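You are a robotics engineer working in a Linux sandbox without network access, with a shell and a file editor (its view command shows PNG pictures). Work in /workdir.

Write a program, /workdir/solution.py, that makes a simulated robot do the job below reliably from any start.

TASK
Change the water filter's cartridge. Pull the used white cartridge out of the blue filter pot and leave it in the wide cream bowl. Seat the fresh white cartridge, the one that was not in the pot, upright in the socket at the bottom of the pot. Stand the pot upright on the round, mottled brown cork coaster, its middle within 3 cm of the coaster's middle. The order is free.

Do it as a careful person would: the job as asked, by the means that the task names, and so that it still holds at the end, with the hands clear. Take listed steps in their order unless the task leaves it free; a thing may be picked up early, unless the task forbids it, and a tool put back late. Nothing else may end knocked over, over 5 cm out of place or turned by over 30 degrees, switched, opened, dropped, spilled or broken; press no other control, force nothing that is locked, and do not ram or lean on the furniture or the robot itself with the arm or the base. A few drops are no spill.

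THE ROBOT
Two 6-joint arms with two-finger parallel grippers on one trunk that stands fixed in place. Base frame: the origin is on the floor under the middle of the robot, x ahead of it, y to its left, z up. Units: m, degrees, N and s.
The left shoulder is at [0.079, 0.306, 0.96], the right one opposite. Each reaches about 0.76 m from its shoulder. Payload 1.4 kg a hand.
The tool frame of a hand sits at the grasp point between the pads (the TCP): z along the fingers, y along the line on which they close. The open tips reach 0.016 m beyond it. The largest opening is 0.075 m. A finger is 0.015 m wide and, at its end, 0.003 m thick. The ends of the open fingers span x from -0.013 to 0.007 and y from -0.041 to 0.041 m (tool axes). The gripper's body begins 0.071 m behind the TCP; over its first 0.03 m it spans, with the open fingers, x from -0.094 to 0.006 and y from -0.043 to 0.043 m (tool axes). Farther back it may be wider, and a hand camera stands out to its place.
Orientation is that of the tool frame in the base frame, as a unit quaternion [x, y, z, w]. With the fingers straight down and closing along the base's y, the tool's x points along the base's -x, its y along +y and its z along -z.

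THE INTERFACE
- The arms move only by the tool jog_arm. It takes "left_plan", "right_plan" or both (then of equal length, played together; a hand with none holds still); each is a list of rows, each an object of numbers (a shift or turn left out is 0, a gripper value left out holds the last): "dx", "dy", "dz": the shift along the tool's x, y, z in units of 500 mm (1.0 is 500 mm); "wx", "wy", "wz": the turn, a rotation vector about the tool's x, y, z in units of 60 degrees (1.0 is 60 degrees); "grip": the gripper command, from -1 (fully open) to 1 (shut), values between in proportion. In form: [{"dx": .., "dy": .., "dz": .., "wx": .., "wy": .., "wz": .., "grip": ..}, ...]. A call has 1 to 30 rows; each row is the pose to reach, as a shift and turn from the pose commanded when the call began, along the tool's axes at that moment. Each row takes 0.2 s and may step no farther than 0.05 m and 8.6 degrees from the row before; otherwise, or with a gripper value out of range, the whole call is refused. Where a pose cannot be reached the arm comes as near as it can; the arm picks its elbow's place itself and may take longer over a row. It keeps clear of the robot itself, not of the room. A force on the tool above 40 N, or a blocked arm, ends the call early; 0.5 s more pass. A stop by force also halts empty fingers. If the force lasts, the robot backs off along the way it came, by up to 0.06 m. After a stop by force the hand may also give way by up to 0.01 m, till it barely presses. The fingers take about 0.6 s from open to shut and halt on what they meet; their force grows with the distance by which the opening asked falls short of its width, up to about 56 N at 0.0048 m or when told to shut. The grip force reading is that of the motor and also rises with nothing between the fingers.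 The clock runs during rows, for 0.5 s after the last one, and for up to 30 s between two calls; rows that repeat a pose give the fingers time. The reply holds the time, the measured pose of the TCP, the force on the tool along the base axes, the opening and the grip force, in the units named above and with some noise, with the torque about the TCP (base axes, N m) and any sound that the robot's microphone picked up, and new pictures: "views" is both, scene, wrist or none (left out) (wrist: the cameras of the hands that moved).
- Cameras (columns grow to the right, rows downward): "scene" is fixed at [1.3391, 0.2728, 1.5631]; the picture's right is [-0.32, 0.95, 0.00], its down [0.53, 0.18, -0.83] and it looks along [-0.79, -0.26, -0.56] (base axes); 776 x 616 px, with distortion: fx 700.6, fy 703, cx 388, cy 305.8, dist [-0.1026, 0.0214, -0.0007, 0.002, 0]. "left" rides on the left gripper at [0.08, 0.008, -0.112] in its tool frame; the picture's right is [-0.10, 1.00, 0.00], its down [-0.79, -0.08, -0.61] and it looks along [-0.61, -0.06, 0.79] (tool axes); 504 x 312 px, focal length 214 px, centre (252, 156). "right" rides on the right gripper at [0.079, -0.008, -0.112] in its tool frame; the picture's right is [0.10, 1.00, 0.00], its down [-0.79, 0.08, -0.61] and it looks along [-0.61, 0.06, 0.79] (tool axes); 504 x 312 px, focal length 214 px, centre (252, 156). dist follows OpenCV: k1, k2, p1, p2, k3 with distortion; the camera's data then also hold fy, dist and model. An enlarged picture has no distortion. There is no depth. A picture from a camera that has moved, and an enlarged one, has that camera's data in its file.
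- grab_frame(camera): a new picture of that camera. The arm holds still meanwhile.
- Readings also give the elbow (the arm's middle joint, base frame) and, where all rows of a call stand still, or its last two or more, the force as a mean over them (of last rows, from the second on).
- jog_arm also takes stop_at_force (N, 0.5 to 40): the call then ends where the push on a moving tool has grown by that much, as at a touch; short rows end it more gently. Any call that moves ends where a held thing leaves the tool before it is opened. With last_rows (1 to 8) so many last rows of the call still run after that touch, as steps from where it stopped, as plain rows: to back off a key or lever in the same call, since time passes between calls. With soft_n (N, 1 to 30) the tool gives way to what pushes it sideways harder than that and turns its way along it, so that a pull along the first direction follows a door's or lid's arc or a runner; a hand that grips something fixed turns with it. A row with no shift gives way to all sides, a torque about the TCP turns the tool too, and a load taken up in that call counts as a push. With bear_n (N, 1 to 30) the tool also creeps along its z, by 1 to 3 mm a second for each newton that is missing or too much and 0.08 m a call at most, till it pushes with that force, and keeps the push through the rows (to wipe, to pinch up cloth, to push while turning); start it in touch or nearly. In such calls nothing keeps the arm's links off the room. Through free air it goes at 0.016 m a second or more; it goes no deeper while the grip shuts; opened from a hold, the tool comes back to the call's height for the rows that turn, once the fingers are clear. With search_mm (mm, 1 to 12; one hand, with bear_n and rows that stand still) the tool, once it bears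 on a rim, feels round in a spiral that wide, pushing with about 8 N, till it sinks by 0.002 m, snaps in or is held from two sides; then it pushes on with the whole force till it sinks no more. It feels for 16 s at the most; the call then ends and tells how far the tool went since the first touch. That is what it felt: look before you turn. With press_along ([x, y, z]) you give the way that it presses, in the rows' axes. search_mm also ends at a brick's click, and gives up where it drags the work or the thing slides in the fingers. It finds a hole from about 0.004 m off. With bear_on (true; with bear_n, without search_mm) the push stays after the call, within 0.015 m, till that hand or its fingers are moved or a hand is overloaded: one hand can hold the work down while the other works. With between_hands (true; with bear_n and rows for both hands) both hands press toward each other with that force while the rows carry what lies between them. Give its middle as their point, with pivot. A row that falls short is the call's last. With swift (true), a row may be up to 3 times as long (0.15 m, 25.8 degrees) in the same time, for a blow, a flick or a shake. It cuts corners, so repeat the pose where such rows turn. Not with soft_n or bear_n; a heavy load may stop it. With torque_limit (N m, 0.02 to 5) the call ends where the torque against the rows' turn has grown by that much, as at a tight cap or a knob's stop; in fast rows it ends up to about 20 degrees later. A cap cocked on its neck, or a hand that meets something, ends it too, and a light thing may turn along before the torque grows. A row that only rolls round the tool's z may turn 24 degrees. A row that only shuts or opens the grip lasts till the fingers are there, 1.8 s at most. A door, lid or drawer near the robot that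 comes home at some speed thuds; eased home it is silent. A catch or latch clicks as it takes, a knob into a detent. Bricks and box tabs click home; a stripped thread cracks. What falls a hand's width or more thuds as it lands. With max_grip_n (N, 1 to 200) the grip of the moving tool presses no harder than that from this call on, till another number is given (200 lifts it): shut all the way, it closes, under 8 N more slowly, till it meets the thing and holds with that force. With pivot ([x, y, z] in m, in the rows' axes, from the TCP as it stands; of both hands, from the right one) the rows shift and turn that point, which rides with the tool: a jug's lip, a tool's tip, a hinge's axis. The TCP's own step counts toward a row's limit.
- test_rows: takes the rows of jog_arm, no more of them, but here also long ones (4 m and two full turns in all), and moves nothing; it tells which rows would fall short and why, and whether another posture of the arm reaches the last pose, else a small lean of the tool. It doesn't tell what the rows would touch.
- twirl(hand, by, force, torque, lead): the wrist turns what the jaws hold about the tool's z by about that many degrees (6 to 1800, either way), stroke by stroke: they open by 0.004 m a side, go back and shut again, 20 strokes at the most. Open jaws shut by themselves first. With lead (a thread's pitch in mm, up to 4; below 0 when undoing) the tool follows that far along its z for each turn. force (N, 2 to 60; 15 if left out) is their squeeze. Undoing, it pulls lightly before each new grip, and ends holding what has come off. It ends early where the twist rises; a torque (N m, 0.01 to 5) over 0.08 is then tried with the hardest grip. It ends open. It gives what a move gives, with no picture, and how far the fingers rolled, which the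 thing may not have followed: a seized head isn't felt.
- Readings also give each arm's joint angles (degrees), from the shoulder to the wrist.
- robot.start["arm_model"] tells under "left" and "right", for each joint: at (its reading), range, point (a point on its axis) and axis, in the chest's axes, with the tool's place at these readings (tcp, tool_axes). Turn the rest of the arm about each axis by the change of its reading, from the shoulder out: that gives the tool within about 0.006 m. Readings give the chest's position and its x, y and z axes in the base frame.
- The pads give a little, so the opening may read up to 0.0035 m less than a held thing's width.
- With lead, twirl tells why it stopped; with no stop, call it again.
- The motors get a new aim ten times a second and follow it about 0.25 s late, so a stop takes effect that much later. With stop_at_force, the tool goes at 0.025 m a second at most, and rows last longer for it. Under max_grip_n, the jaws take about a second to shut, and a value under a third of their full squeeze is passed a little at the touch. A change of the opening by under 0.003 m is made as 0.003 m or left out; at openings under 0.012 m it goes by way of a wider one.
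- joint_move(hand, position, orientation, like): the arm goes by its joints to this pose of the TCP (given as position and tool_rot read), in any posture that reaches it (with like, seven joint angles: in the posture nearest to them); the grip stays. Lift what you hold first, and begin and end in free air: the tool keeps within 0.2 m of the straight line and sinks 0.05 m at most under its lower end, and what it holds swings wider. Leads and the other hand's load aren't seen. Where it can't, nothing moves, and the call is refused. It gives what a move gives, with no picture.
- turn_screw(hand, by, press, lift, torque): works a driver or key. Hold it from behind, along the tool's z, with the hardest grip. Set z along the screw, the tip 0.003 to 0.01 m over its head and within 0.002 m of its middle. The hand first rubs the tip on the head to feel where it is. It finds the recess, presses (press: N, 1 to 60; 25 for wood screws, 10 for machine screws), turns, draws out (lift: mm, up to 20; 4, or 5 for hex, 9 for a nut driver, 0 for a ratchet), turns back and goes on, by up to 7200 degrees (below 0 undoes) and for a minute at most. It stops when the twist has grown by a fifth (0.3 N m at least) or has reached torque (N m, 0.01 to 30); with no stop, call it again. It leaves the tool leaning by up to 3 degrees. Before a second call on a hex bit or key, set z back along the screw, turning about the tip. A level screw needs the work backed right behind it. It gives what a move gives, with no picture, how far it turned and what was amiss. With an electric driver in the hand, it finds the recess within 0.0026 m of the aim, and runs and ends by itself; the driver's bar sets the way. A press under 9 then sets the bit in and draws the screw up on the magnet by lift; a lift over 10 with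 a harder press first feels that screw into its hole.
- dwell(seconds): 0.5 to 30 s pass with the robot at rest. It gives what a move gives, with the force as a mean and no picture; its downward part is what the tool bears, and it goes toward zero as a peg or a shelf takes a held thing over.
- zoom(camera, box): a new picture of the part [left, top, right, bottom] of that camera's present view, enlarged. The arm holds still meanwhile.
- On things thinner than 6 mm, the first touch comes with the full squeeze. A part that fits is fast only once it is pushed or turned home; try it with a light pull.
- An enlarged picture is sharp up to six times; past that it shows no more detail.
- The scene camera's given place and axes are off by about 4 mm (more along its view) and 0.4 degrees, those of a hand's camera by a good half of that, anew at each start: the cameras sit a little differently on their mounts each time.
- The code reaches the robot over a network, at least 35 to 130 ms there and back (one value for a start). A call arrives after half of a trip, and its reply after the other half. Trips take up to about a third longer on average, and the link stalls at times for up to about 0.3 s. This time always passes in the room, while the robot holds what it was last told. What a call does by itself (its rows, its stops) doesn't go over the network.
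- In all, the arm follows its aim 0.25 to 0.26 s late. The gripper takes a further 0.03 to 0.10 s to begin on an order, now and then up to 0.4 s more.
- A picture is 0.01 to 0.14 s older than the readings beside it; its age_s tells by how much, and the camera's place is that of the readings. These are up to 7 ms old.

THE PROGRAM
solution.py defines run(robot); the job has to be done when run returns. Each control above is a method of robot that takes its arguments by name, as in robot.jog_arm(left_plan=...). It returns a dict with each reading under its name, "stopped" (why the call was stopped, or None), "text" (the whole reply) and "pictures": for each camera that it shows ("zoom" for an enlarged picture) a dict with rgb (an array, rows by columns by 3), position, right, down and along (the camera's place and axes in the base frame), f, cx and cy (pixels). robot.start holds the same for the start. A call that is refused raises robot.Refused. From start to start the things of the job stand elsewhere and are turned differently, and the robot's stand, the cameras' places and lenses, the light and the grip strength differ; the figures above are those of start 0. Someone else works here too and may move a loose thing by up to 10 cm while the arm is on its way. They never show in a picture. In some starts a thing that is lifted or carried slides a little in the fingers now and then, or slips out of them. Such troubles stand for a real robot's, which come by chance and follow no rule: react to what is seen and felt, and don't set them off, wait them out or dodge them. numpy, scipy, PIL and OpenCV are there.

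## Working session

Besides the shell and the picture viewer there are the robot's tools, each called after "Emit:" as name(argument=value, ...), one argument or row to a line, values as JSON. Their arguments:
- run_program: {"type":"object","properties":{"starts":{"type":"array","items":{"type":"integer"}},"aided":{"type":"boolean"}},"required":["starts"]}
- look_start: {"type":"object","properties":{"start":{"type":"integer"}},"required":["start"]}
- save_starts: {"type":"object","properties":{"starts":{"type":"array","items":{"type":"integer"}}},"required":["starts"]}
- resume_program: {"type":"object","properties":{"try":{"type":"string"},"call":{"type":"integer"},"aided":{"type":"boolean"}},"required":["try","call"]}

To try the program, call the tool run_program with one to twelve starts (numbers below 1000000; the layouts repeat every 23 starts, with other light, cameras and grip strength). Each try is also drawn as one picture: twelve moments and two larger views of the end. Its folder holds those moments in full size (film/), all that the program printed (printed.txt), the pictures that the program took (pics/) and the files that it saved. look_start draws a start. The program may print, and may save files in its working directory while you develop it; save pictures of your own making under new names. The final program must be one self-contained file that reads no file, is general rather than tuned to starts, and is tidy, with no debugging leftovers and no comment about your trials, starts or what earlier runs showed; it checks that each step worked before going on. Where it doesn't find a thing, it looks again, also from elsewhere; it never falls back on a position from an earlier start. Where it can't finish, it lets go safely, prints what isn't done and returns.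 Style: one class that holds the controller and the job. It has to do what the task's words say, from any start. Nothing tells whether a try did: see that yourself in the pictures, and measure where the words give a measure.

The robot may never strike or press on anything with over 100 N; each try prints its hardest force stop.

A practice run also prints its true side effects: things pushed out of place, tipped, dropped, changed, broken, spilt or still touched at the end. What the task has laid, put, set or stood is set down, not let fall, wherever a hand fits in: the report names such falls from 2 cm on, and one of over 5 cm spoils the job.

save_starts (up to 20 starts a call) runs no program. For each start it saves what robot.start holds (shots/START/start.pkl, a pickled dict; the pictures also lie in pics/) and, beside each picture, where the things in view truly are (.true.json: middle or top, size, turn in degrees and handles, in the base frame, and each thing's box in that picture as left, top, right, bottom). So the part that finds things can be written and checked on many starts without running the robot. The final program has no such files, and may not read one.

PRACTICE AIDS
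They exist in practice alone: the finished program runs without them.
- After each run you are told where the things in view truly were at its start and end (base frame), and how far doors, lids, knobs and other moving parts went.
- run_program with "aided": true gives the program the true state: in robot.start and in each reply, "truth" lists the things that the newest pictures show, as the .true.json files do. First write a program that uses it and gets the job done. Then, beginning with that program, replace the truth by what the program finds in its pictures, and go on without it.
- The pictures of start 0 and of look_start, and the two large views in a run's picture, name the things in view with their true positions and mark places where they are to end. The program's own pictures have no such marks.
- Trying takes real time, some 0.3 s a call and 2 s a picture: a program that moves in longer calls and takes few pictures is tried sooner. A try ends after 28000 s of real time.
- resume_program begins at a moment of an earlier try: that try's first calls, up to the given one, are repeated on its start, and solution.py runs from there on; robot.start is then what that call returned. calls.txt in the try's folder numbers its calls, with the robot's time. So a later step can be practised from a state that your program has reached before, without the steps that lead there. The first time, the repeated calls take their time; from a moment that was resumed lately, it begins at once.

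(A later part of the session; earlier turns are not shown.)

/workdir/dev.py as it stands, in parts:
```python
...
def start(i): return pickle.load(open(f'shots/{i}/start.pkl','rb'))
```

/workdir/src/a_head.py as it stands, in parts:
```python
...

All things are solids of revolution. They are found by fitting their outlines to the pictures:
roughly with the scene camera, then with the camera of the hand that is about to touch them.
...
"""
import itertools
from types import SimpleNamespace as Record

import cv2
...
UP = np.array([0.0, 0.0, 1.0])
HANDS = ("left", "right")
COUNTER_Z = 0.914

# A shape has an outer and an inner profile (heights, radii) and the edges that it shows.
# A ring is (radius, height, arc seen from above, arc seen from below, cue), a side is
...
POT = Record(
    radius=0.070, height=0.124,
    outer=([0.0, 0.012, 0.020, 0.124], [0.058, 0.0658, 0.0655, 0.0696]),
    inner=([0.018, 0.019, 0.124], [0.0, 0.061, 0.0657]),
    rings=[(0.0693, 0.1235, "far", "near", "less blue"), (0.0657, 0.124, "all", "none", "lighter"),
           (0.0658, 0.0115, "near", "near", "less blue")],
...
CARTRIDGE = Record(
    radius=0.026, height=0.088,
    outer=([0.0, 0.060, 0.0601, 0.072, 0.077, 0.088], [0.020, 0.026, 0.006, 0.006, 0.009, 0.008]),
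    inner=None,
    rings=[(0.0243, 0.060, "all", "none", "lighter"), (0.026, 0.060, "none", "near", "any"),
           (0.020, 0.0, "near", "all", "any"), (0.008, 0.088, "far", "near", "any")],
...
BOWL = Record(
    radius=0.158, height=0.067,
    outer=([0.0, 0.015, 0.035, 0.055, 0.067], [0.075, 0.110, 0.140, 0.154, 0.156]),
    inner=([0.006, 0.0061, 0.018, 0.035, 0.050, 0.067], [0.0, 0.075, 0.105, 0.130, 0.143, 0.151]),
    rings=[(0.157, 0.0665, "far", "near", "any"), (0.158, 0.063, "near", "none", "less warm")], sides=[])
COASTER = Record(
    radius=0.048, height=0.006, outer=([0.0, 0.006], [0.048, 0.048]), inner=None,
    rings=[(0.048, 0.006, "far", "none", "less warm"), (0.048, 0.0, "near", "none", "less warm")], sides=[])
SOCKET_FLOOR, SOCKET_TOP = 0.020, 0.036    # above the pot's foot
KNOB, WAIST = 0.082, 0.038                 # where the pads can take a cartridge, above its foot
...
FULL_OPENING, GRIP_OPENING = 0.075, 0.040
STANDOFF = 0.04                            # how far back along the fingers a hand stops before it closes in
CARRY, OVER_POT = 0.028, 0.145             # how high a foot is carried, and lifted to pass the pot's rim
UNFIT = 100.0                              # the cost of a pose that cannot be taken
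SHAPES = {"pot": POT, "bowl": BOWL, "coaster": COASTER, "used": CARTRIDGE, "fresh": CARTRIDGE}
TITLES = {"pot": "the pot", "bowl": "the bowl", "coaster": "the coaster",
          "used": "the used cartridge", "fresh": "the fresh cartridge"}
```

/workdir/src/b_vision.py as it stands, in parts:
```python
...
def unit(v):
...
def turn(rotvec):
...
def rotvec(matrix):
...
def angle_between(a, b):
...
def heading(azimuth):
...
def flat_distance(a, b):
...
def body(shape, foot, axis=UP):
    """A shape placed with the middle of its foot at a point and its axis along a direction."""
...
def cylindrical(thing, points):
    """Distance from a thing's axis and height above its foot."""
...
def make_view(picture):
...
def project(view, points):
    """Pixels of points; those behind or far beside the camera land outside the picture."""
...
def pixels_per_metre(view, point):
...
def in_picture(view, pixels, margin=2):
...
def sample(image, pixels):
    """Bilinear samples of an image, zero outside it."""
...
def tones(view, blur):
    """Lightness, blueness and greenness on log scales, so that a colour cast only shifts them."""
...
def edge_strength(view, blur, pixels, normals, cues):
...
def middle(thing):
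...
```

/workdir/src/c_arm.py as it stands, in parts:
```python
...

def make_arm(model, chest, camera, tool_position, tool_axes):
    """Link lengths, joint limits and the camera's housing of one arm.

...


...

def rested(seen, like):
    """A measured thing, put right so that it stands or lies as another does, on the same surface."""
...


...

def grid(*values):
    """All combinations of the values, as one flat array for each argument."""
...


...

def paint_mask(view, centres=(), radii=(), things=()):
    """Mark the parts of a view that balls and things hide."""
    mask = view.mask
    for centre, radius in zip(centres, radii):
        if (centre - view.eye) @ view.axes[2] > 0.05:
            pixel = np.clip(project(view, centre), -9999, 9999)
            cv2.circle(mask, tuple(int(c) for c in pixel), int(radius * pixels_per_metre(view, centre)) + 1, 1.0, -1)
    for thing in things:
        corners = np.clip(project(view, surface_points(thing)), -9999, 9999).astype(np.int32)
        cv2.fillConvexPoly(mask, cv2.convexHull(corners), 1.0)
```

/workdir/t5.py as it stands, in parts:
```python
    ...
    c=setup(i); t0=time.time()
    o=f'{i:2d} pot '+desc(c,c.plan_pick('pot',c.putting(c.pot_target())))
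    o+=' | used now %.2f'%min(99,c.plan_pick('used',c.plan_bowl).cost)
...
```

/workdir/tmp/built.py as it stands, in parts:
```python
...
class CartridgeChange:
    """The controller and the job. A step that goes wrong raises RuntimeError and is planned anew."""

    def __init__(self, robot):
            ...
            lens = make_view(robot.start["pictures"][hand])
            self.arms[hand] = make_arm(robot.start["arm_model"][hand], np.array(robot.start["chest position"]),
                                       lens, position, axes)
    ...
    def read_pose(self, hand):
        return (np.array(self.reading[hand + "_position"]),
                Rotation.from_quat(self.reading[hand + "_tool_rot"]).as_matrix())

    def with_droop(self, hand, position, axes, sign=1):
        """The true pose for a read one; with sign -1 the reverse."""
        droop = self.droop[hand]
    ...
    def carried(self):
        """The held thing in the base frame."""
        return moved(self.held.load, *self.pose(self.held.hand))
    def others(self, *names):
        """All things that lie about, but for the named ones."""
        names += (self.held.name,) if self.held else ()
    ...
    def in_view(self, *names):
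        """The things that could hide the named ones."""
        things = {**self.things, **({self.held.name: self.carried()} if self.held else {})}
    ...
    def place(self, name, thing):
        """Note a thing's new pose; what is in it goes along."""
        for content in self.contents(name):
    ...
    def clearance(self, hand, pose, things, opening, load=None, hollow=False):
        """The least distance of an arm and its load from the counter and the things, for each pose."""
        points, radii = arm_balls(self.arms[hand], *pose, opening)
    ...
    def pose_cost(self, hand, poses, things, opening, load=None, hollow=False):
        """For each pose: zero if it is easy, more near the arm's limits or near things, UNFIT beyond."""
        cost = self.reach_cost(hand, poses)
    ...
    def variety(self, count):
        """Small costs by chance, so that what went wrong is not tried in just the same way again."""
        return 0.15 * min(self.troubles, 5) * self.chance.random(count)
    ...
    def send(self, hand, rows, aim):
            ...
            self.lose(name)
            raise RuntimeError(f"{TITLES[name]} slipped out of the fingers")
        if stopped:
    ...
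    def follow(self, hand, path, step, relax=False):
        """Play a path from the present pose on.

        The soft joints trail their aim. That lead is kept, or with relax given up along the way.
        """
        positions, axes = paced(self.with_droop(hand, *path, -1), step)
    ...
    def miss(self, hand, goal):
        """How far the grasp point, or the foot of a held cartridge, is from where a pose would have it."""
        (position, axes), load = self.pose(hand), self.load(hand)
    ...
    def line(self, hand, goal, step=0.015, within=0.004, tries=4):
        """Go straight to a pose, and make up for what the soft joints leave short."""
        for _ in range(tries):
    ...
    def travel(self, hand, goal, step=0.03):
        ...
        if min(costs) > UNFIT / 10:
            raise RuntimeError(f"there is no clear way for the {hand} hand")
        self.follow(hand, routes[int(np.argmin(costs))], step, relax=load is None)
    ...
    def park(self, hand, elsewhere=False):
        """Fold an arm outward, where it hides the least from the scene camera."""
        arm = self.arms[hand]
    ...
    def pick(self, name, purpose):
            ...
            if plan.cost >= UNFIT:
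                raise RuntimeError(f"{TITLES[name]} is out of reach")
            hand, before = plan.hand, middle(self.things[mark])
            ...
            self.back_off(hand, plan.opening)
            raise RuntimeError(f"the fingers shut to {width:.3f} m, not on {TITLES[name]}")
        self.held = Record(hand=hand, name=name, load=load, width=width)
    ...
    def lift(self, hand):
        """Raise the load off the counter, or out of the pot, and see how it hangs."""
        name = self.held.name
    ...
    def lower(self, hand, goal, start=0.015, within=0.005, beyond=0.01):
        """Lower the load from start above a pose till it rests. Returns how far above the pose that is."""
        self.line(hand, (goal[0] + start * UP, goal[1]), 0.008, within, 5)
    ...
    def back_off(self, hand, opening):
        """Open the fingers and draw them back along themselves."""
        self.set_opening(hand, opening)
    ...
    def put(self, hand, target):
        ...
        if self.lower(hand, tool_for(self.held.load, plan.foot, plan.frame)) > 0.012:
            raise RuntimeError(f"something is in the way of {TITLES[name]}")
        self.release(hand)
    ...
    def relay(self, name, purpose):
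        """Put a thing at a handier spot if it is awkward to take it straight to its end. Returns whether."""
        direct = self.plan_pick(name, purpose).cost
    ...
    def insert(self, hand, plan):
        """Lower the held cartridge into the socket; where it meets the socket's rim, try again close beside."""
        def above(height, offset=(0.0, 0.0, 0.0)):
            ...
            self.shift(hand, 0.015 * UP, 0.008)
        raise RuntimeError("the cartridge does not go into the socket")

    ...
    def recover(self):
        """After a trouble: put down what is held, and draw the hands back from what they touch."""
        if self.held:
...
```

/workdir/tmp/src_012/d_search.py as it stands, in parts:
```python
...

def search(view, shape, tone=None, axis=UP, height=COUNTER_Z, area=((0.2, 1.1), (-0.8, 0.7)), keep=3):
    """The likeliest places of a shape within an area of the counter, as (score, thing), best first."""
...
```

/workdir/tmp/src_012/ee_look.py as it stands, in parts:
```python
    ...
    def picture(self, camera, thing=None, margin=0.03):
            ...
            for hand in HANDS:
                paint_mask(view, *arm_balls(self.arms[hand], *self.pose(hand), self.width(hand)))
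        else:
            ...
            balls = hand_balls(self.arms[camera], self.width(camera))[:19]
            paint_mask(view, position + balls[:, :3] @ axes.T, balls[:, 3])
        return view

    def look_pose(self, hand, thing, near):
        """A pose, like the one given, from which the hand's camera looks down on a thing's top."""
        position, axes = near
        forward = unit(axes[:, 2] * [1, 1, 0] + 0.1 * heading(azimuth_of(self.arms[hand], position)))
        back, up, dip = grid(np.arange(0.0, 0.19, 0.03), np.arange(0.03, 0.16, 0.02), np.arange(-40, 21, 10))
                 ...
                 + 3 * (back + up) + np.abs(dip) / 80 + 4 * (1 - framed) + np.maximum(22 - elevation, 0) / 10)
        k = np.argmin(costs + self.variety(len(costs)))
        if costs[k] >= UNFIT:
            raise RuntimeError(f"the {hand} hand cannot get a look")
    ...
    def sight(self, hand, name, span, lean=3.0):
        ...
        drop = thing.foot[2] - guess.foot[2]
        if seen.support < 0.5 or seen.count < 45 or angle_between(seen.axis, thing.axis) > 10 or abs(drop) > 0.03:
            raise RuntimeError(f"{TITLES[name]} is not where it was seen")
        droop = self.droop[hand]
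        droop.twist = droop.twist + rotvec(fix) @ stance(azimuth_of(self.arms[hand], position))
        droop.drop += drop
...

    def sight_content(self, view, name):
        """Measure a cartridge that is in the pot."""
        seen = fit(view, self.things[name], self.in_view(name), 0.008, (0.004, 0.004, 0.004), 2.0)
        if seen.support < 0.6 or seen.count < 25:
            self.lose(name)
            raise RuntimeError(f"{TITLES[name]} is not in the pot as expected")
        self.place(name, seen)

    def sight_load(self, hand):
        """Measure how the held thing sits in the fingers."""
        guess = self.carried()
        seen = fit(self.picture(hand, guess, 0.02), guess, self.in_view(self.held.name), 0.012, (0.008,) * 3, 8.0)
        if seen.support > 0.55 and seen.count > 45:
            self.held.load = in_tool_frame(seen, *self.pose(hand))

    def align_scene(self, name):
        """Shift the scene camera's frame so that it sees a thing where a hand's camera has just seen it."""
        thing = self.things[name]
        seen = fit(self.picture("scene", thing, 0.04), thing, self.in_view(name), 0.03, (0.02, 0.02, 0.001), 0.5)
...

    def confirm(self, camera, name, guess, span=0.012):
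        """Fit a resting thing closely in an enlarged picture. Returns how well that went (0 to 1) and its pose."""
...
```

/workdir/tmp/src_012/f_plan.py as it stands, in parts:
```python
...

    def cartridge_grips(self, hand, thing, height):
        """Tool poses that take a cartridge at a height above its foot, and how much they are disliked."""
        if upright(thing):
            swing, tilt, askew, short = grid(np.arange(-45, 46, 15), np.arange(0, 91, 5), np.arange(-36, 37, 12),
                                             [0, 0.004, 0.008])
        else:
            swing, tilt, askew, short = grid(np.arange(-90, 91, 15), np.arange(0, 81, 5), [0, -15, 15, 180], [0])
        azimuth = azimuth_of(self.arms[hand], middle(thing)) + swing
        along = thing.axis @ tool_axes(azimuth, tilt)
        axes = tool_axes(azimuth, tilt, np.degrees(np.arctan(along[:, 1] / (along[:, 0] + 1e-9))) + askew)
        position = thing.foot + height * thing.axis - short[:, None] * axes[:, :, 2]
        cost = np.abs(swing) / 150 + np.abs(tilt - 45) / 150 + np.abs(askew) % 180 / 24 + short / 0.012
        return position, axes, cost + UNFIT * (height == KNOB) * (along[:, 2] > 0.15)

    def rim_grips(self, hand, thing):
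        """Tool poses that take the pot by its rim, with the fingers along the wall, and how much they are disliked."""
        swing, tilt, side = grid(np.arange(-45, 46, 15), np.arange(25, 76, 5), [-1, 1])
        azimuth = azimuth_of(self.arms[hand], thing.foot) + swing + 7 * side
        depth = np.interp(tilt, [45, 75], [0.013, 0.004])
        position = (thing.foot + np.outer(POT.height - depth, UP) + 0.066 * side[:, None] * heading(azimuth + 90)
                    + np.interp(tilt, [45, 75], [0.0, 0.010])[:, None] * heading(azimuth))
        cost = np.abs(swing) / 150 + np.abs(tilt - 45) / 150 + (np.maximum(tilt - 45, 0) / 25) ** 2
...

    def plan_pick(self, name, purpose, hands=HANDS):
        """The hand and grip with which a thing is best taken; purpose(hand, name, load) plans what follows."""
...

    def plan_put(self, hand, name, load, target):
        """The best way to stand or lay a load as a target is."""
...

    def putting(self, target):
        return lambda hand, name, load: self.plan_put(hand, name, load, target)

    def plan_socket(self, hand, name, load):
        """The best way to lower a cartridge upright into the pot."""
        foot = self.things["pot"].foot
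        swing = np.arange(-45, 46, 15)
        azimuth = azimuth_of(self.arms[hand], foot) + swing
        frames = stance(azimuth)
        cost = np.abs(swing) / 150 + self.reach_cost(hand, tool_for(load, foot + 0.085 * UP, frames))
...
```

```bash
cd /workdir; python3 - <<'E'
def sub(f,a,b):
    s=open(f).read(); assert s.count(a)==1,(f,a,s.count(a)); open(f,'w').write(s.replace(a,b))
def cut(f,a,b,new):
    s=open(f).read(); i=s.index(a); j=s.index(b,i) if b else len(s); open(f,'w').write(s[:i]+new+s[j:])
f='src/a_head.py'
sub(f,'import itertools\n','import itertools\nfrom collections import Counter\n')
f='src/c_arm.py'
sub(f,'''def rested(seen, like):''','''def leaning(centre, azimuth, lean):
    """A cartridge with its middle at a point."""
    axis = stance(azimuth, lean)[:, 2]
    return body(CARTRIDGE, centre - axis * CARTRIDGE.height / 2, axis)


def rested(seen, like):''')
sub(f,'''def grid(*values):''','''def backed(pose, distance):
    """Tool poses drawn back along the fingers."""
    return pose[0] - distance * pose[1][..., 2], pose[1]


def grid(*values):''')
sub(f,'''def paint_mask(view, centres=(), radii=(), things=()):
    """Mark the parts of a view that balls and things hide."""
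    mask = view.mask
    for centre, radius in zip(centres, radii):
        if (centre - view.eye) @ view.axes[2] > 0.05:
            pixel = np.clip(project(view, centre), -9999, 9999)
            cv2.circle(mask, tuple(int(c) for c in pixel), int(radius * pixels_per_metre(view, centre)) + 1, 1.0, -1)
    for thing in things:
        corners = np.clip(project(view, surface_points(thing)), -9999, 9999).astype(np.int32)
        cv2.fillConvexPoly(mask, cv2.convexHull(corners), 1.0)
''','''def mask_balls(view, centres, radii):
    """Mark the parts of a view that balls hide."""
    for centre, radius in zip(centres, radii):
        if (centre - view.eye) @ view.axes[2] > 0.05:
            pixel = tuple(int(c) for c in np.clip(project(view, centre), -9999, 9999))
            cv2.circle(view.mask, pixel, int(radius * pixels_per_metre(view, centre)) + 1, 1.0, -1)


def masked(view, things, window=None):
    """A view in which things, and all that is not seen through a window of points, count as hidden."""
    def cover(points):
        corners = np.clip(project(view, points), -9999, 9999).astype(np.int32)
        return cv2.fillConvexPoly(np.zeros_like(view.mask), cv2.convexHull(corners), 1.0)

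    parts = [view.mask, *(cover(surface_points(thing)) for thing in things)]
    return Record(**{**vars(view), "mask": np.max(parts + ([] if window is None else [1 - cover(window)]), axis=0)})
''')
f='src/d_search.py'
cut(f,'def search(',None,'''def search(view, models, area, tone=None, before=None):
    """The likeliest poses of a thing within an area (x range, y range) of a view, best first.

    The models give its possible poses with its middle over the origin. With the counter's tone its
    colours count too. With an earlier view of the same camera only edges that are new count.
    """
    ticks = np.arange(-12, 13) * 0.004
    offsets = np.stack(np.meshgrid(ticks, ticks, [0.0]), -1).reshape(-1, 3)
    image = None if tone is None else tones(view, 1.0) - tone
    found = []
    for model, x, y in itertools.product(models, *(np.arange(low + 0.05, high + 0.049, 0.1) for low, high in area)):
        thing = body(model.shape, model.foot + [x, y, 0.0], model.axis)
        if not in_picture(view, project(view, middle(thing)), -0.1 * pixels_per_metre(view, middle(thing))):
            continue
        points, normals, cues = outline(view, thing, count=32, whole=True)
        pixels = project(view, points[:, None] + offsets)
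        strength = edge_strength(view, 1.5, pixels, normals, cues)
        if before is not None:
            strength = np.maximum(strength - edge_strength(before, 1.5, pixels, normals, cues), 0)
        open_view = in_picture(view, pixels) * (1 - sample(view.mask, pixels))
        score = (strength * open_view).sum(0) / (0.7 * open_view.sum(0) + 0.3 * len(points))
        if image is not None:
            score *= colour_score(view, image, thing.shape, thing.foot + offsets, thing.axis)
        found.append((score.max(), body(thing.shape, thing.foot + offsets[np.argmax(score)], thing.axis)))
    best = []
    for score, thing in sorted(found, key=lambda entry: -entry[0]):
        if score > 0.1 and all(flat_distance(middle(thing), middle(other)) > 0.03 or thing.axis @ other.axis < 0.7
                               for other in best):
            best.append(thing)
    return best
''')
E
cat > src/e_control.py <<'E'


class CartridgeChange:
    """The controller and the job. A step that goes wrong raises RuntimeError and is planned anew."""

    def __init__(self, robot):
        self.robot = robot
        self.reading = robot.start
        self.scene = make_view(robot.start["pictures"]["scene"])
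        self.scene_shift = np.zeros(3)
        self.arms, self.lenses = {}, {}
        for hand in HANDS:
            position, axes = self.read_pose(hand)
            lens = make_view(robot.start["pictures"][hand])
            self.arms[hand] = make_arm(robot.start["arm_model"][hand], np.array(robot.start["chest position"]),
                                       lens, position, axes)
            lens.eye, lens.axes = (lens.eye - position) @ axes, lens.axes @ axes
            self.lenses[hand] = lens
        self.aims = {hand: self.read_pose(hand) for hand in HANDS}
        # How far each hand truly hangs below its reading, and how it is turned about its outward and left axes.
        self.droop = {hand: Record(drop=0.005, twist=np.radians([0.0, 1.0, 0.0])) for hand in HANDS}
        self.things = {}      # where things were last seen or left
        self.astray = {}      # where things were before they went missing
        self.ground = []      # points of the counter that things have stood on
        self.held = None
        self.troubles = Counter()
        self.chance = np.random.default_rng(0)

    # ------------------------------------------------------------ what is known

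    def read_pose(self, hand):
        return (np.array(self.reading[hand + "_position"]),
                Rotation.from_quat(self.reading[hand + "_tool_rot"]).as_matrix())

    def with_droop(self, hand, position, axes, sign=1):
        """The true pose for a read one; with sign -1 the reverse."""
        droop = self.droop[hand]
        twist = stance(azimuth_of(self.arms[hand], position)) @ droop.twist
        return position - sign * droop.drop * UP, turn(sign * twist) @ axes

    def pose(self, hand):
        return self.with_droop(hand, *self.read_pose(hand))

    def width(self, hand):
        return self.reading[hand + "_width"]

    def load(self, hand):
        return self.held.load if self.held and self.held.hand == hand else None

    def carried(self):
        """The held thing in the base frame."""
        return moved(self.held.load, *self.pose(self.held.hand))

    def others(self, *names):
        """All things that lie about, but for the named ones."""
        names += (self.held.name,) if self.held else ()
        if "pot" in names:
            names += tuple(self.contents("pot"))
        return [thing for name, thing in self.things.items() if name not in names]

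    def in_view(self, *names):
        """The things that could hide the named ones."""
        things = {**self.things, **({self.held.name: self.carried()} if self.held else {})}
        return [thing for name, thing in things.items() if name not in names]

    def last_pose(self, name):
        return self.things.get(name) or self.astray.get(name)

    def holds(self, vessel, thing):
        """Whether a thing is a cartridge in the pot or in the bowl, whichever is named."""
        pose = self.last_pose(vessel)
        return (vessel in ("pot", "bowl") and pose is not None and thing.shape is CARTRIDGE
                and flat_distance(middle(thing), pose.foot) < 0.8 * pose.shape.radius)

    def contents(self, vessel):
        return [name for name, thing in self.things.items() if self.holds(vessel, thing)]

    def place(self, name, thing):
        """Note a thing's new pose; what is in it goes along."""
        for content in self.contents(name):
            self.things[content].foot += thing.foot - self.last_pose(name).foot
        self.things[name] = body(thing.shape, thing.foot, thing.axis)
        self.astray.pop(name, None)

    def lose(self, name):
        if name in self.things:
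            self.astray[name] = self.things.pop(name)

    def on_coaster(self):
        return ("pot" in self.things and "coaster" in self.things
                and flat_distance(self.things["pot"].foot, self.things["coaster"].foot) < 0.018)

    def seated(self, name):
        if "pot" not in self.things or name not in self.contents("pot"):
            return False
        offset = self.things[name].foot - self.things["pot"].foot - SOCKET_FLOOR * UP
        return abs(offset[2]) < 0.008 and np.hypot(*offset[:2]) < 0.01 and angle_between(self.things[name].axis, UP) < 9

    # ------------------------------------------------------------ what is possible

    def clearance(self, hand, pose, things, opening, load=None, hollow=False):
        """The least distance of an arm and its load from the counter and the things, for each pose."""
        points, radii = arm_balls(self.arms[hand], *pose, opening)
        if load is not None:
            extra = pose[0][..., None, :] + surface_points(load) @ np.swapaxes(pose[1], -1, -2)
            points, radii = np.concatenate([points, extra], -2), np.r_[radii, np.zeros(extra.shape[-2])]
        room = (points[..., 2] - radii).min(-1) - COUNTER_Z
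        for thing in things:
            room = np.minimum(room, (gap(thing, points, hollow and thing.shape is POT) - radii).min(-1))
        return room

    def reach_cost(self, hand, pose):
        arm = self.arms[hand]
        joints, slack = solve_joints(arm, *self.with_droop(hand, *pose, -1))
        spare = np.minimum(joints - arm.limits[:, 0], arm.limits[:, 1] - joints).min(-1)
        return tightness(slack, 0.02) + tightness(spare, np.radians(7))

    def pose_cost(self, hand, poses, things, opening, load=None, hollow=False):
        """For each pose: zero if it is easy, more near the arm's limits or near things, UNFIT beyond."""
        cost = self.reach_cost(hand, poses)
        ok = cost < UNFIT
        if ok.any():
            room = self.clearance(hand, (poses[0][ok], poses[1][ok]), things, opening, load, hollow)
            cost[ok] += tightness(room, 0.015)
        return cost

    def hiding_cost(self, hand, pose, name):
        """A cost for the share of a thing that others hide from a hand's camera at a pose."""
        eye, points = pose[0] + pose[1] @ self.lenses[hand].eye, surface_points(self.things[name])[::5]
        return 4 * np.mean(~in_sight(eye, points, self.others(name, "coaster")))

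    def variety(self, count):
        """Small costs by chance, so that what went wrong is not tried in just the same way again."""
        return 0.15 * min(sum(self.troubles.values()), 5) * self.chance.random(count)

    # ------------------------------------------------------------ moving

    def send(self, hand, rows, aim):
        """Play rows that end at an aim; raises if they end early or the held thing is lost."""
        lead = self.aims[hand][0] - self.read_pose(hand)[0]
        self.reading = self.robot.jog_arm(**{hand + "_plan": rows})
        stopped, short = self.reading["stopped"], "out of reach" in self.reading["text"]
        position, axes = self.read_pose(hand)
        self.aims[hand] = (position, axes) if stopped else (position + lead, axes) if short else aim
        if self.load(hand) and self.width(hand) < 0.4 * self.held.width:
            name, thing, self.held = self.held.name, self.carried(), None
            self.place(name, body(thing.shape, [*thing.foot[:2], COUNTER_Z]))
            if thing.shape is CARTRIDGE:
                self.lose(name)
            raise RuntimeError(f"{TITLES[name]} slipped out of the fingers")
        if stopped or short:
            raise RuntimeError(stopped or f"the {hand} hand cannot reach that far")

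    def follow(self, hand, path, step, relax=False):
        """Play a path from the present pose on.

        The soft joints trail their aim. That lead is kept, or with relax given up along the way.
        """
        positions, axes = paced(self.with_droop(hand, *path, -1), step)
        (position, frame), (aim, aim_axes) = self.read_pose(hand), self.aims[hand]
        relax = relax or np.linalg.norm(aim - position) > 0.06
        if relax and len(positions) < 4:
            positions, axes = (np.concatenate([part, [part[-1]] * 3]) for part in (positions, axes))
        share = np.linspace(1, 0 if relax else 1, len(positions) + 1)[1:, None]
        positions, axes = within_reach(self.arms[hand], positions + share * (aim - position),
                                       turn(share * rotvec(aim_axes @ frame.T)) @ axes)
        for first in range(0, len(positions), 29):
            part, (aim, aim_axes) = slice(first, first + 29), self.aims[hand]
            values = np.hstack([(positions[part] - aim) @ aim_axes / 0.5,
                                np.degrees(rotvec(aim_axes.T @ axes[part])) / 60])
            rows = [dict(zip(("dx", "dy", "dz", "wx", "wy", "wz"), row)) for row in values.tolist()]
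            self.send(hand, rows + rows[-1:], (positions[part][-1], axes[part][-1]))

    def miss(self, hand, goal):
        """How far the grasp point, or the foot of a held cartridge, is from where a pose would have it."""
        (position, axes), load = self.pose(hand), self.load(hand)
        point = load.foot if load and load.shape is CARTRIDGE else np.zeros(3)
        return np.linalg.norm(position - goal[0] + (axes - goal[1]) @ point)

    def line(self, hand, goal, step=0.015, within=0.004, tries=4):
        """Go straight to a pose, and make up for what the soft joints leave short."""
        for _ in range(tries):
            if self.miss(hand, goal) < within:
                break
            self.follow(hand, straight(self.pose(hand), goal), step)

    def shift(self, hand, offset, step=0.012):
        position, axes = self.pose(hand)
        self.follow(hand, straight((position, axes), (position + offset, axes)), step)

    def routes(self, hand, start, goal, level):
        """Ways between two poses: straight, round the side, low, over the top and, unless level, by the joints."""
        arm = self.arms[hand]
        side = np.cross(UP, unit((goal[0] - start[0]) * [1, 1, 0]))
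        half = tuple(part[len(part) // 2] for part in straight(start, goal))
        low, high = sorted([start[0][2], goal[0][2]])
        vias = [[], *([(half[0] + offset * side, half[1])] for offset in (-0.12, -0.06, 0.06, 0.12))]
        vias += [[(np.r_[position[:2], height], axes) for position, axes in (start, goal)]
                 for height in (low, high, high + 0.04, high + 0.08, high + 0.14)]
        vias += [[(np.r_[half[0][:2], height], half[1])] for height in (low, high)]
        routes = [joined(map(straight, [start, *via], [*via, goal])) for via in vias]
        if not level:
            ends = [solve_joints(arm, *self.with_droop(hand, *pose, -1))[0] for pose in (start, goal)]
            vias = [[[], [q + [0, 0.2, 0, 0, 0, 0]], [q + [0, 0.45, 0, 0, 0, 0]],
                     [q + [0, 0.3, 0, 0, 0, 0], np.r_[q[0], 1.85, 1.4, 1.1, 0, 0]]] for q in ends]
            for out, back in itertools.product(*vias):
                stops = [ends[0], *out, *back[::-1], ends[1]]
                joints = np.vstack([np.linspace(a, b, int(np.abs(b - a).max() / 0.02) + 2)
                                    for a, b in zip(stops, stops[1:])])
                routes.append(self.with_droop(hand, *solve_pose(arm, joints)[:2]))
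        return routes

    def travel(self, hand, goal, step=0.03):
        """Go to a pose by the shortest way that keeps clear of things; loads are kept low and the pot level."""
        load = self.load(hand)
        level = load is not None and load.shape is POT
        things = self.others(*(["coaster"] if load is None or level else []))
        best = Record(cost=UNFIT / 10, route=None)
        for route in self.routes(hand, self.pose(hand), goal, level):
            reach = np.minimum(self.reach_cost(hand, route), 3)
            route = self.with_droop(hand, *within_reach(self.arms[hand], *self.with_droop(hand, *route, -1)))
            room = self.clearance(hand, route, things, self.width(hand), load)
            covered = np.r_[0, np.cumsum(np.linalg.norm(np.diff(route[0], axis=0), axis=1))]
            wanted = np.minimum(room[0] + 0.15 * covered, room[-1] + 0.15 * (covered[-1] - covered))
            cost = (covered[-1] + 40 * np.max(np.minimum(wanted, 0.024 if load else 0.03) - room)
                    + 0.2 * (reach.max() - max(reach[0], reach[-1])) + (2 * route[0][:, 2].mean() if load else 0)
                    + UNFIT * (room.min() < min(0.002, room[0] - 0.002, room[-1] - 0.002)))
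            if cost < best.cost:
                best = Record(cost=cost, route=route)
        if best.route is None:
            raise RuntimeError(f"there is no clear way for the {hand} hand")
        self.follow(hand, best.route, step, relax=load is None)
        self.line(hand, goal, within=0.008, tries=3)
        if self.miss(hand, goal) > 0.03:
            raise RuntimeError(f"the {hand} hand did not arrive")

    def set_opening(self, hand, opening):
        if abs(self.width(hand) - opening) > 0.004:
            self.send(hand, [{"grip": 1 - 2 * opening / FULL_OPENING}] * 3, self.aims[hand])

    def park(self, hand, elsewhere=False):
        """Fold an arm outward, where it hides the least from the scene camera."""
        height = self.pose(hand)[0][2] - COUNTER_Z
        if height < 0.06:
            self.shift(hand, (0.07 - height) * UP, 0.03)
        arm = self.arms[hand]
        azimuths = np.sign(arm.base[1]) * np.array([25.0, 50.0, 75.0, 100.0, 120.0])
        poses = arm.base * [1, 1, 0] + 0.27 * heading(azimuths) + 1.13 * UP, tool_axes(azimuths, 40.0)
        marks = [surface_points(thing) for thing in self.things.values()]
        x, y = grid(np.arange(0.35, 0.9, 0.05), np.arange(-0.5, 0.4, 0.05))
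        marks.append(np.stack([x, y, 0 * x + COUNTER_Z], -1))
        centres, radii = arm_balls(arm, *poses, self.width(hand))
        costs = np.abs(azimuths) / 2000 + self.pose_cost(hand, poses, self.others(), self.width(hand))
        for points in marks:
            beside = np.cross((centres - self.scene.eye)[:, :, None], unit(points - self.scene.eye))
            costs += (np.linalg.norm(beside, axis=-1) < radii[:, None] + 0.02).any(1).mean(-1)
        present = np.linalg.norm(poses[0] - self.pose(hand)[0], axis=1) < 0.03
        k = np.argmin(costs + (UNFIT if elsewhere else -0.05) * present)
        if not present[k]:
            self.travel(hand, (poses[0][k], poses[1][k]))
E
python3 - <<'E'
def sub(f,a,b):
    s=open(f).read(); assert s.count(a)==1,(f,a,s.count(a)); open(f,'w').write(s.replace(a,b))
def cut(f,a,b,new):
    s=open(f).read(); i=s.index(a); j=s.index(b,i) if b else len(s); open(f,'w').write(s[:i]+new+s[j:])
f='/workdir/src/ee_look.py'
s=open(f).read().replace('paint_mask(view, *arm','mask_balls(view, *arm').replace('paint_mask(view, position','mask_balls(view, position'); open(f,'w').write(s)
sub(f,'''    def look_pose(self, hand, thing, near):
        """A pose, like the one given, from which the hand's camera looks down on a thing's top."""
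        position, axes = near
''','''    def look_pose(self, hand, name, near):
        """A pose, like the one given, from which the hand's camera looks down on a thing's top."""
        thing, (position, axes) = self.things[name], near
''')
sub(f,'''        k = np.argmin(costs + self.variety(len(costs)))
''','''        costs += [self.hiding_cost(hand, pose, name) for pose in zip(*poses)]
        k = np.argmin(costs + self.variety(len(costs)))
''')
sub(f,'''abs(drop) > 0.03:
            raise''','''abs(drop) > 0.03:
            if guess.shape is CARTRIDGE:
                self.lose(name)
            raise''')
cut(f,'    def sight_content(','    def align_scene','''    def sight_content(self, view, name):
        """Measure a cartridge that is in the pot."""
        span, lean = (0.008, 2.0) if self.seated(name) else (0.02, 15.0)
        seen = fit(view, self.things[name], self.in_view(name), span, (span / 2,) * 3, lean)
        if seen.support < 0.6 or seen.count < 25:
            self.lose(name)
            raise RuntimeError(f"{TITLES[name]} is not in the pot as expected")
        self.place(name, seen)

    def sight_load(self, hand):
        """Measure how a held cartridge sits in the fingers."""
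        guess = self.carried()
        if guess.shape is CARTRIDGE:
            seen = fit(self.picture(hand, guess, 0.02), guess, self.in_view(self.held.name), 0.012, (0.008,) * 3, 8.0)
            if seen.support > 0.55 and seen.count > 45:
                self.held.load = in_tool_frame(seen, *self.pose(hand))

''')
cut(f,'    def confirm(',None,'''    def confirm(self, camera, name, guess):
        """Fit a thing closely in an enlarged picture."""
        loose = self.holds("pot", guess)
        exact = camera == "scene" and not loose
        lean = 15.0 if loose or not upright(guess) else 1.0 if exact else 3.0
        seen = fit(self.picture(camera, guess, 0.027), guess, self.in_view(name), 0.012,
                   (0.02, 0.02, 0.001 if exact else 0.006), lean)
        return Record(thing=seen if loose else rested(seen, guess), hidden=seen.count < 23,
                      support=seen.support * (seen.count >= 23))

    def candidates(self, camera, name):
        """Poses in which a camera may see a thing: standing on the counter or, a cartridge, fallen anywhere."""
        shape, view, last = SHAPES[name], self.picture(camera), self.last_pose(name)
        things = self.in_view(name, *self.contents(name))
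        known = [thing for thing in self.in_view(name, "used", "fresh") if thing.shape is not BOWL]
        tone = counter_tone(view, known) if known and shape is not POT else None
        clear = masked(view, [thing for thing in things if thing.shape in (POT, CARTRIDGE)])
        yield from search(clear, [body(shape, COUNTER_Z * UP)], WORK_AREA, tone)[:4]
        if shape is not CARTRIDGE:
            return
        before = self.scene if camera == "scene" and last else None
        azimuths = range(0, 360, 15)
        if "bowl" in self.things:
            floor = self.things["bowl"].foot + BOWL.inner[0][0] * UP
            models = [body(shape, floor[2] * UP), *(lying(np.zeros(3), azimuth, floor[2]) for azimuth in azimuths)]
            found = search(clear, models, floor[:2, None] + [-0.1, 0.1], None, before)
            yield from [guess for guess in found if self.holds("bowl", guess)][:2]
        area = middle(last)[:2, None] + [-0.35, 0.35] if last else WORK_AREA
        yield from search(clear, [lying(np.zeros(3), azimuth) for azimuth in azimuths], area, tone, before)[:4]
        if "pot" in self.things and set(self.contents("pot")) <= {name}:
            foot = self.things["pot"].foot
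            models = [leaning((foot[2] + 0.066) * UP, azimuth, lean) for lean in range(0, 181, 18)
                      for azimuth in np.linspace(0, 360, int(20 * np.sin(np.radians(lean))) + 1, endpoint=False)]
            opening = masked(view, [], foot + circle(POT.inner[1][-1] - 0.004, POT.height, 24))
            found = search(opening, models, foot[:2, None] + [-0.05, 0.05])
            yield from [guess for guess in found
                        if cylindrical(self.things["pot"], surface_points(guess))[0].max() < POT.radius + 0.005][:4]

    def locate(self, name, camera="scene"):
        """Find a thing where it was, unless that place is hidden, or else anywhere in a camera's view."""
        enough = 0.5 if name == "pot" else 0.6
        plain = 0.8 if SHAPES[name] is CARTRIDGE else enough
        best = self.confirm(camera, name, self.things[name]) if name in self.things else Record(support=0, hidden=False)
        if best.hidden:
            return True
        if best.support < plain:
            for guess in self.candidates(camera, name):
                best = max(best, self.confirm(camera, name, guess), key=lambda seen: seen.support)
                if best.support > plain:
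                    break
        if best.support < enough:
            self.lose(name)
            return False
        self.place(name, best.thing)
        return True

    def has_moved(self, name):
        """Look whether a thing has been moved; raises if it is gone."""
        before = self.things[name].foot
        if not self.locate(name):
            raise RuntimeError(f"{TITLES[name]} is not where it was seen")
        return flat_distance(before, self.things[name].foot) > 0.012

    def survey(self):
        """Bring what is known up to date with the scene camera. Returns the names of the things not found."""
        for name in ("pot", "bowl", "coaster", "fresh", "used"):
            if name == "used" and not self.last_pose(name):
                if "pot" in self.things:
                    self.place(name, body(CARTRIDGE, self.things["pot"].foot + SOCKET_FLOOR * UP))
            elif not (name in self.contents("pot") or (self.held and self.held.name == name)
                      or (name == "coaster" and self.on_coaster())):
                if self.locate(name) and upright(self.things[name]):
                    self.ground += list((self.things[name].foot + circle(SHAPES[name].outer[1][0], 0.0))[:, :2])
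        return [name for name in SHAPES if name not in self.things]

    def scan(self, name):
        """Look for a thing with the hands' cameras, from several sides."""
        for hand in HANDS:
            arm = self.arms[hand]
            for azimuth in -np.sign(arm.base[1]) * np.array([35.0, 0.0]):
                if name not in self.things:
                    position = arm.base * [1, 1, 0] + 0.3 * heading(azimuth) + 1.14 * UP
                    self.travel(hand, (position, tool_axes(azimuth, 22.0)))
                    self.locate(name, hand)
            self.park(hand)

    def look_around(self):
        """Take the hands out of the way and find all things, looking again from elsewhere for missing ones."""
        if not self.things:
            self.survey()
        for elsewhere in (False, True):
            for hand in HANDS:
                self.park(hand, elsewhere)
            missing = self.survey()
            if not missing:
                return
        for name in missing:
            if name != "used" or name in self.astray:
                self.scan(name)
        if "used" not in self.things and "used" not in self.astray:
            self.survey()
''')
sub('/workdir/src/a_head.py','COUNTER_Z = 0.914\n','COUNTER_Z = 0.914\nWORK_AREA = ((0.2, 1.1), (-0.8, 0.7))      # the ranges of x and y in which things are sought\n')
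f='/workdir/src/f_plan.py'
cut(f,'    def cartridge_grips','    def rim_grips','''    def cartridge_grips(self, hand, thing, height):
        """Tool poses that take a cartridge at a height above its foot, and how much they are disliked.

        Where the arm is too short, the grasp point stays back and the fingers' ends do the work.
        """
        if upright(thing):
            swing, tilt, askew = grid(np.arange(-45, 46, 15), np.r_[0:70:5, 70:91:2.5], np.arange(-36, 37, 12))
            height += np.interp(tilt, [70, 80], [0.0, 0.004])[:, None]
        else:
            swing, tilt, askew = grid(np.arange(-90, 91, 15), np.arange(0, 81, 5), [0, -15, 15, 180])
        azimuth = azimuth_of(self.arms[hand], middle(thing)) + swing
        along = thing.axis @ tool_axes(azimuth, tilt)
        axes = tool_axes(azimuth, tilt, np.degrees(np.arctan(along[:, 1] / (along[:, 0] + 1e-9))) + askew)
        position = np.broadcast_to(thing.foot + height * thing.axis, (len(axes), 3))
        slack = solve_joints(self.arms[hand], *self.with_droop(hand, position, axes, -1))[1]
        short = np.clip(1.2 * (0.002 - slack), 0, 0.03)
        cost = np.abs(swing) / 150 + np.abs(tilt - 45) / 150 + np.abs(askew) % 180 / 24 + (short / 0.008) ** 2
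        from_the_foot = (np.mean(height) > WAIST + 0.01) & (along[:, 2] > 0.15)
        return *backed((position, axes), short[:, None]), cost + UNFIT * from_the_foot

''')
cut(f,'    def plan_pick','    def plan_put','''    def plan_pick(self, name, purpose, hands=HANDS, like=None):
        """The hand and grip with which a thing is best taken; purpose(hand, name, load) plans what follows.

        With like, an earlier plan, only small changes to that are weighed.
        """
        thing, things = self.things[name], self.others(name, "coaster")
        mark = "pot" if self.holds("pot", thing) else name
        heights = [like.height] if like else [None] if name == "pot" else [KNOB] if upright(thing) else [KNOB, WAIST]
        best = Record(cost=UNFIT)
        for hand, height in itertools.product(hands, heights):
            positions, axes, costs = self.cartridge_grips(hand, thing, height) if height else self.rim_grips(hand, thing)
            if like:
                change = np.linalg.norm(rotvec(axes @ like.pose[1].T), axis=1) / 0.35
                costs += change + UNFIT * ((change > 1) | (np.linalg.norm(positions - like.pose[0], axis=1) > 0.05))
            else:
                costs += self.variety(len(costs))
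            opening = FULL_OPENING if height == WAIST else GRIP_OPENING
            for back, weight in ((0.0, 1.0), (STANDOFF, 0.5)):
                positions, axes, costs = (part[costs < min(best.cost, UNFIT / 2)] for part in (positions, axes, costs))
                if len(costs):
                    costs += weight * self.pose_cost(hand, backed((positions, axes), back), things, opening, hollow=True)
            onward = {}
            for k in np.argsort(costs):
                if costs[k] >= best.cost:
                    break
                pose = positions[k], axes[k]
                load = as_gripped(thing, *pose)
                key = (*np.round(load.axis * 15), np.round(load.foot[1] * 20))
                if key not in onward:
                    onward[key] = purpose(hand, name, load).cost
                    if self.seated(name):
                        onward[key] += self.plan_socket(hand, name, load).cost
                cost = costs[k] + onward[key]
                if cost < best.cost:
                    cost += self.hiding_cost(hand, backed(pose, STANDOFF), mark)
                if cost < best.cost:
                    best = Record(cost=cost, hand=hand, pose=pose, height=height, opening=opening)
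        return best

    def best_release(self, hand, name, load, feet, frames, cost):
        """Of the given places and stances for a load, the one where the hand best comes, lets go and leaves."""
        position, axes = tool_for(load, feet, frames)
        things, opening = self.others(name, "coaster"), opening_for(load)
        cost = cost + self.pose_cost(hand, (position, axes), things, opening)
        cost += self.reach_cost(hand, (position + 0.025 * UP, axes)) / 2
        ok = cost < UNFIT
        if ok.any():
            cost[ok] += self.pose_cost(hand, backed((position[ok], axes[ok]), STANDOFF), things, opening) / 2
        k = np.argmin(cost)
        return Record(cost=cost[k], foot=feet[k], frame=frames[k])

''')
sub(f,'''    def putting(self, target):
        return lambda hand, name, load: self.plan_put(hand, name, load, target)
''','''    def putting(self, target):
        return lambda hand, name, load: self.plan_put(hand, name, load, target)

    def pot_target(self):
        return body(POT, self.things["coaster"].foot + COASTER.height * UP)

    def plan_coaster(self, hand, name, load):
        return self.plan_put(hand, name, load, self.pot_target())
''')
E
cat > src/g_job.py <<'E'

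    # ------------------------------------------------------------ handling

    def choose_grip(self, name, purpose, hands=HANDS, like=None):
        plan = self.plan_pick(name, purpose, hands, like)
        if plan.cost >= UNFIT:
            raise RuntimeError(f"{TITLES[name]} is out of reach")
        return plan

    def approach(self, name, purpose):
        """Bring open fingers round a thing, measuring it with the hand's camera on the way. Returns the grip."""
        mark = "pot" if name in self.contents("pot") else name
        plan = self.choose_grip(name, purpose)
        hand = plan.hand
        self.set_opening(hand, plan.opening)
        self.travel(hand, self.look_pose(hand, mark, plan.pose))
        view = self.sight(hand, mark, 0.04)
        if mark != name:
            self.sight_content(view, name)
        if mark == "pot" and not self.scene_shift.any():
            self.align_scene(mark)
        plan = self.choose_grip(name, purpose, [hand])
        self.set_opening(hand, plan.opening)
        self.travel(hand, backed(plan.pose, 0.06 if name == "pot" else STANDOFF), 0.02)
        self.sight(hand, mark, 0.015, 1.0)
        plan = self.choose_grip(name, purpose, [hand], plan)
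        self.line(hand, backed(plan.pose, 0.018), 0.01, 0.005)
        self.line(hand, plan.pose, 0.006, 0.003, 5)
        if mark != "pot" and self.beyond_fingers(name, plan) > 0.004:
            self.sight(hand, mark, 0.02, 1.0)
            plan = self.choose_grip(name, purpose, [hand], plan)
            self.line(hand, plan.pose, 0.006, 0.003, 5)
            if self.beyond_fingers(name, plan) > 0.014:
                raise RuntimeError(f"{TITLES[name]} is just out of reach")
        return plan

    def beyond_fingers(self, name, plan):
        """How far ahead of the grasp point the place is where a cartridge is to be taken."""
        thing = in_tool_frame(self.things[name], *self.pose(plan.hand))
        return thing.foot[2] + plan.height * thing.axis[2]

    def pick(self, name, purpose):
        """Take hold of a thing and lift it. Returns the hand."""
        plan = self.approach(name, purpose)
        hand = plan.hand
        load = as_gripped(self.things[name], *self.pose(hand))
        self.set_opening(hand, 0.0)
        width = self.width(hand)
        least, most = {None: (0.002, 0.018), KNOB: (0.009, 0.024), WAIST: (0.035, 0.06)}[plan.height]
        if not least < width < most:
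            self.back_off(hand, plan.opening)
            raise RuntimeError(f"the fingers shut to {width:.3f} m, not on {TITLES[name]}")
        self.held = Record(hand=hand, name=name, load=load, width=width)
        self.lift(hand)
        return hand

    def lift(self, hand):
        """Raise the load off the counter, or out of the pot, and see how it hangs."""
        position, axes = self.pose(hand)
        if not self.holds("pot", self.carried()):
            inward = -heading(azimuth_of(self.arms[hand], position))
            ways = position + CARRY * UP + np.outer([0.0, 0.01, 0.02], inward)
            k = np.argmin(self.reach_cost(hand, (ways, np.array([axes] * 3))) + [0, 0.1, 0.2])
            self.line(hand, (ways[k], axes), 0.008, 0.008)
        elif upright(self.carried()):
            plan, foot = self.plan_socket(hand, self.held.name, self.held.load), self.last_pose("pot").foot
            self.shift(hand, 0.035 * UP, 0.008)
            self.line(hand, tool_for(self.held.load, foot + 0.085 * UP, plan.frame), within=0.008)
            self.line(hand, tool_for(self.held.load, foot + OVER_POT * UP, plan.entry), within=0.008)
        else:
            rise = self.last_pose("pot").foot[2] + OVER_POT - surface_points(self.carried())[:, 2].min()
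            self.line(hand, (position + rise * UP, axes), 0.01, 0.008)
        self.sight_load(hand)

    def lower(self, hand, goal, start=0.015, within=0.005, beyond=0.02):
        """Lower the load from start above a pose till it rests. Returns how far above the pose that is."""
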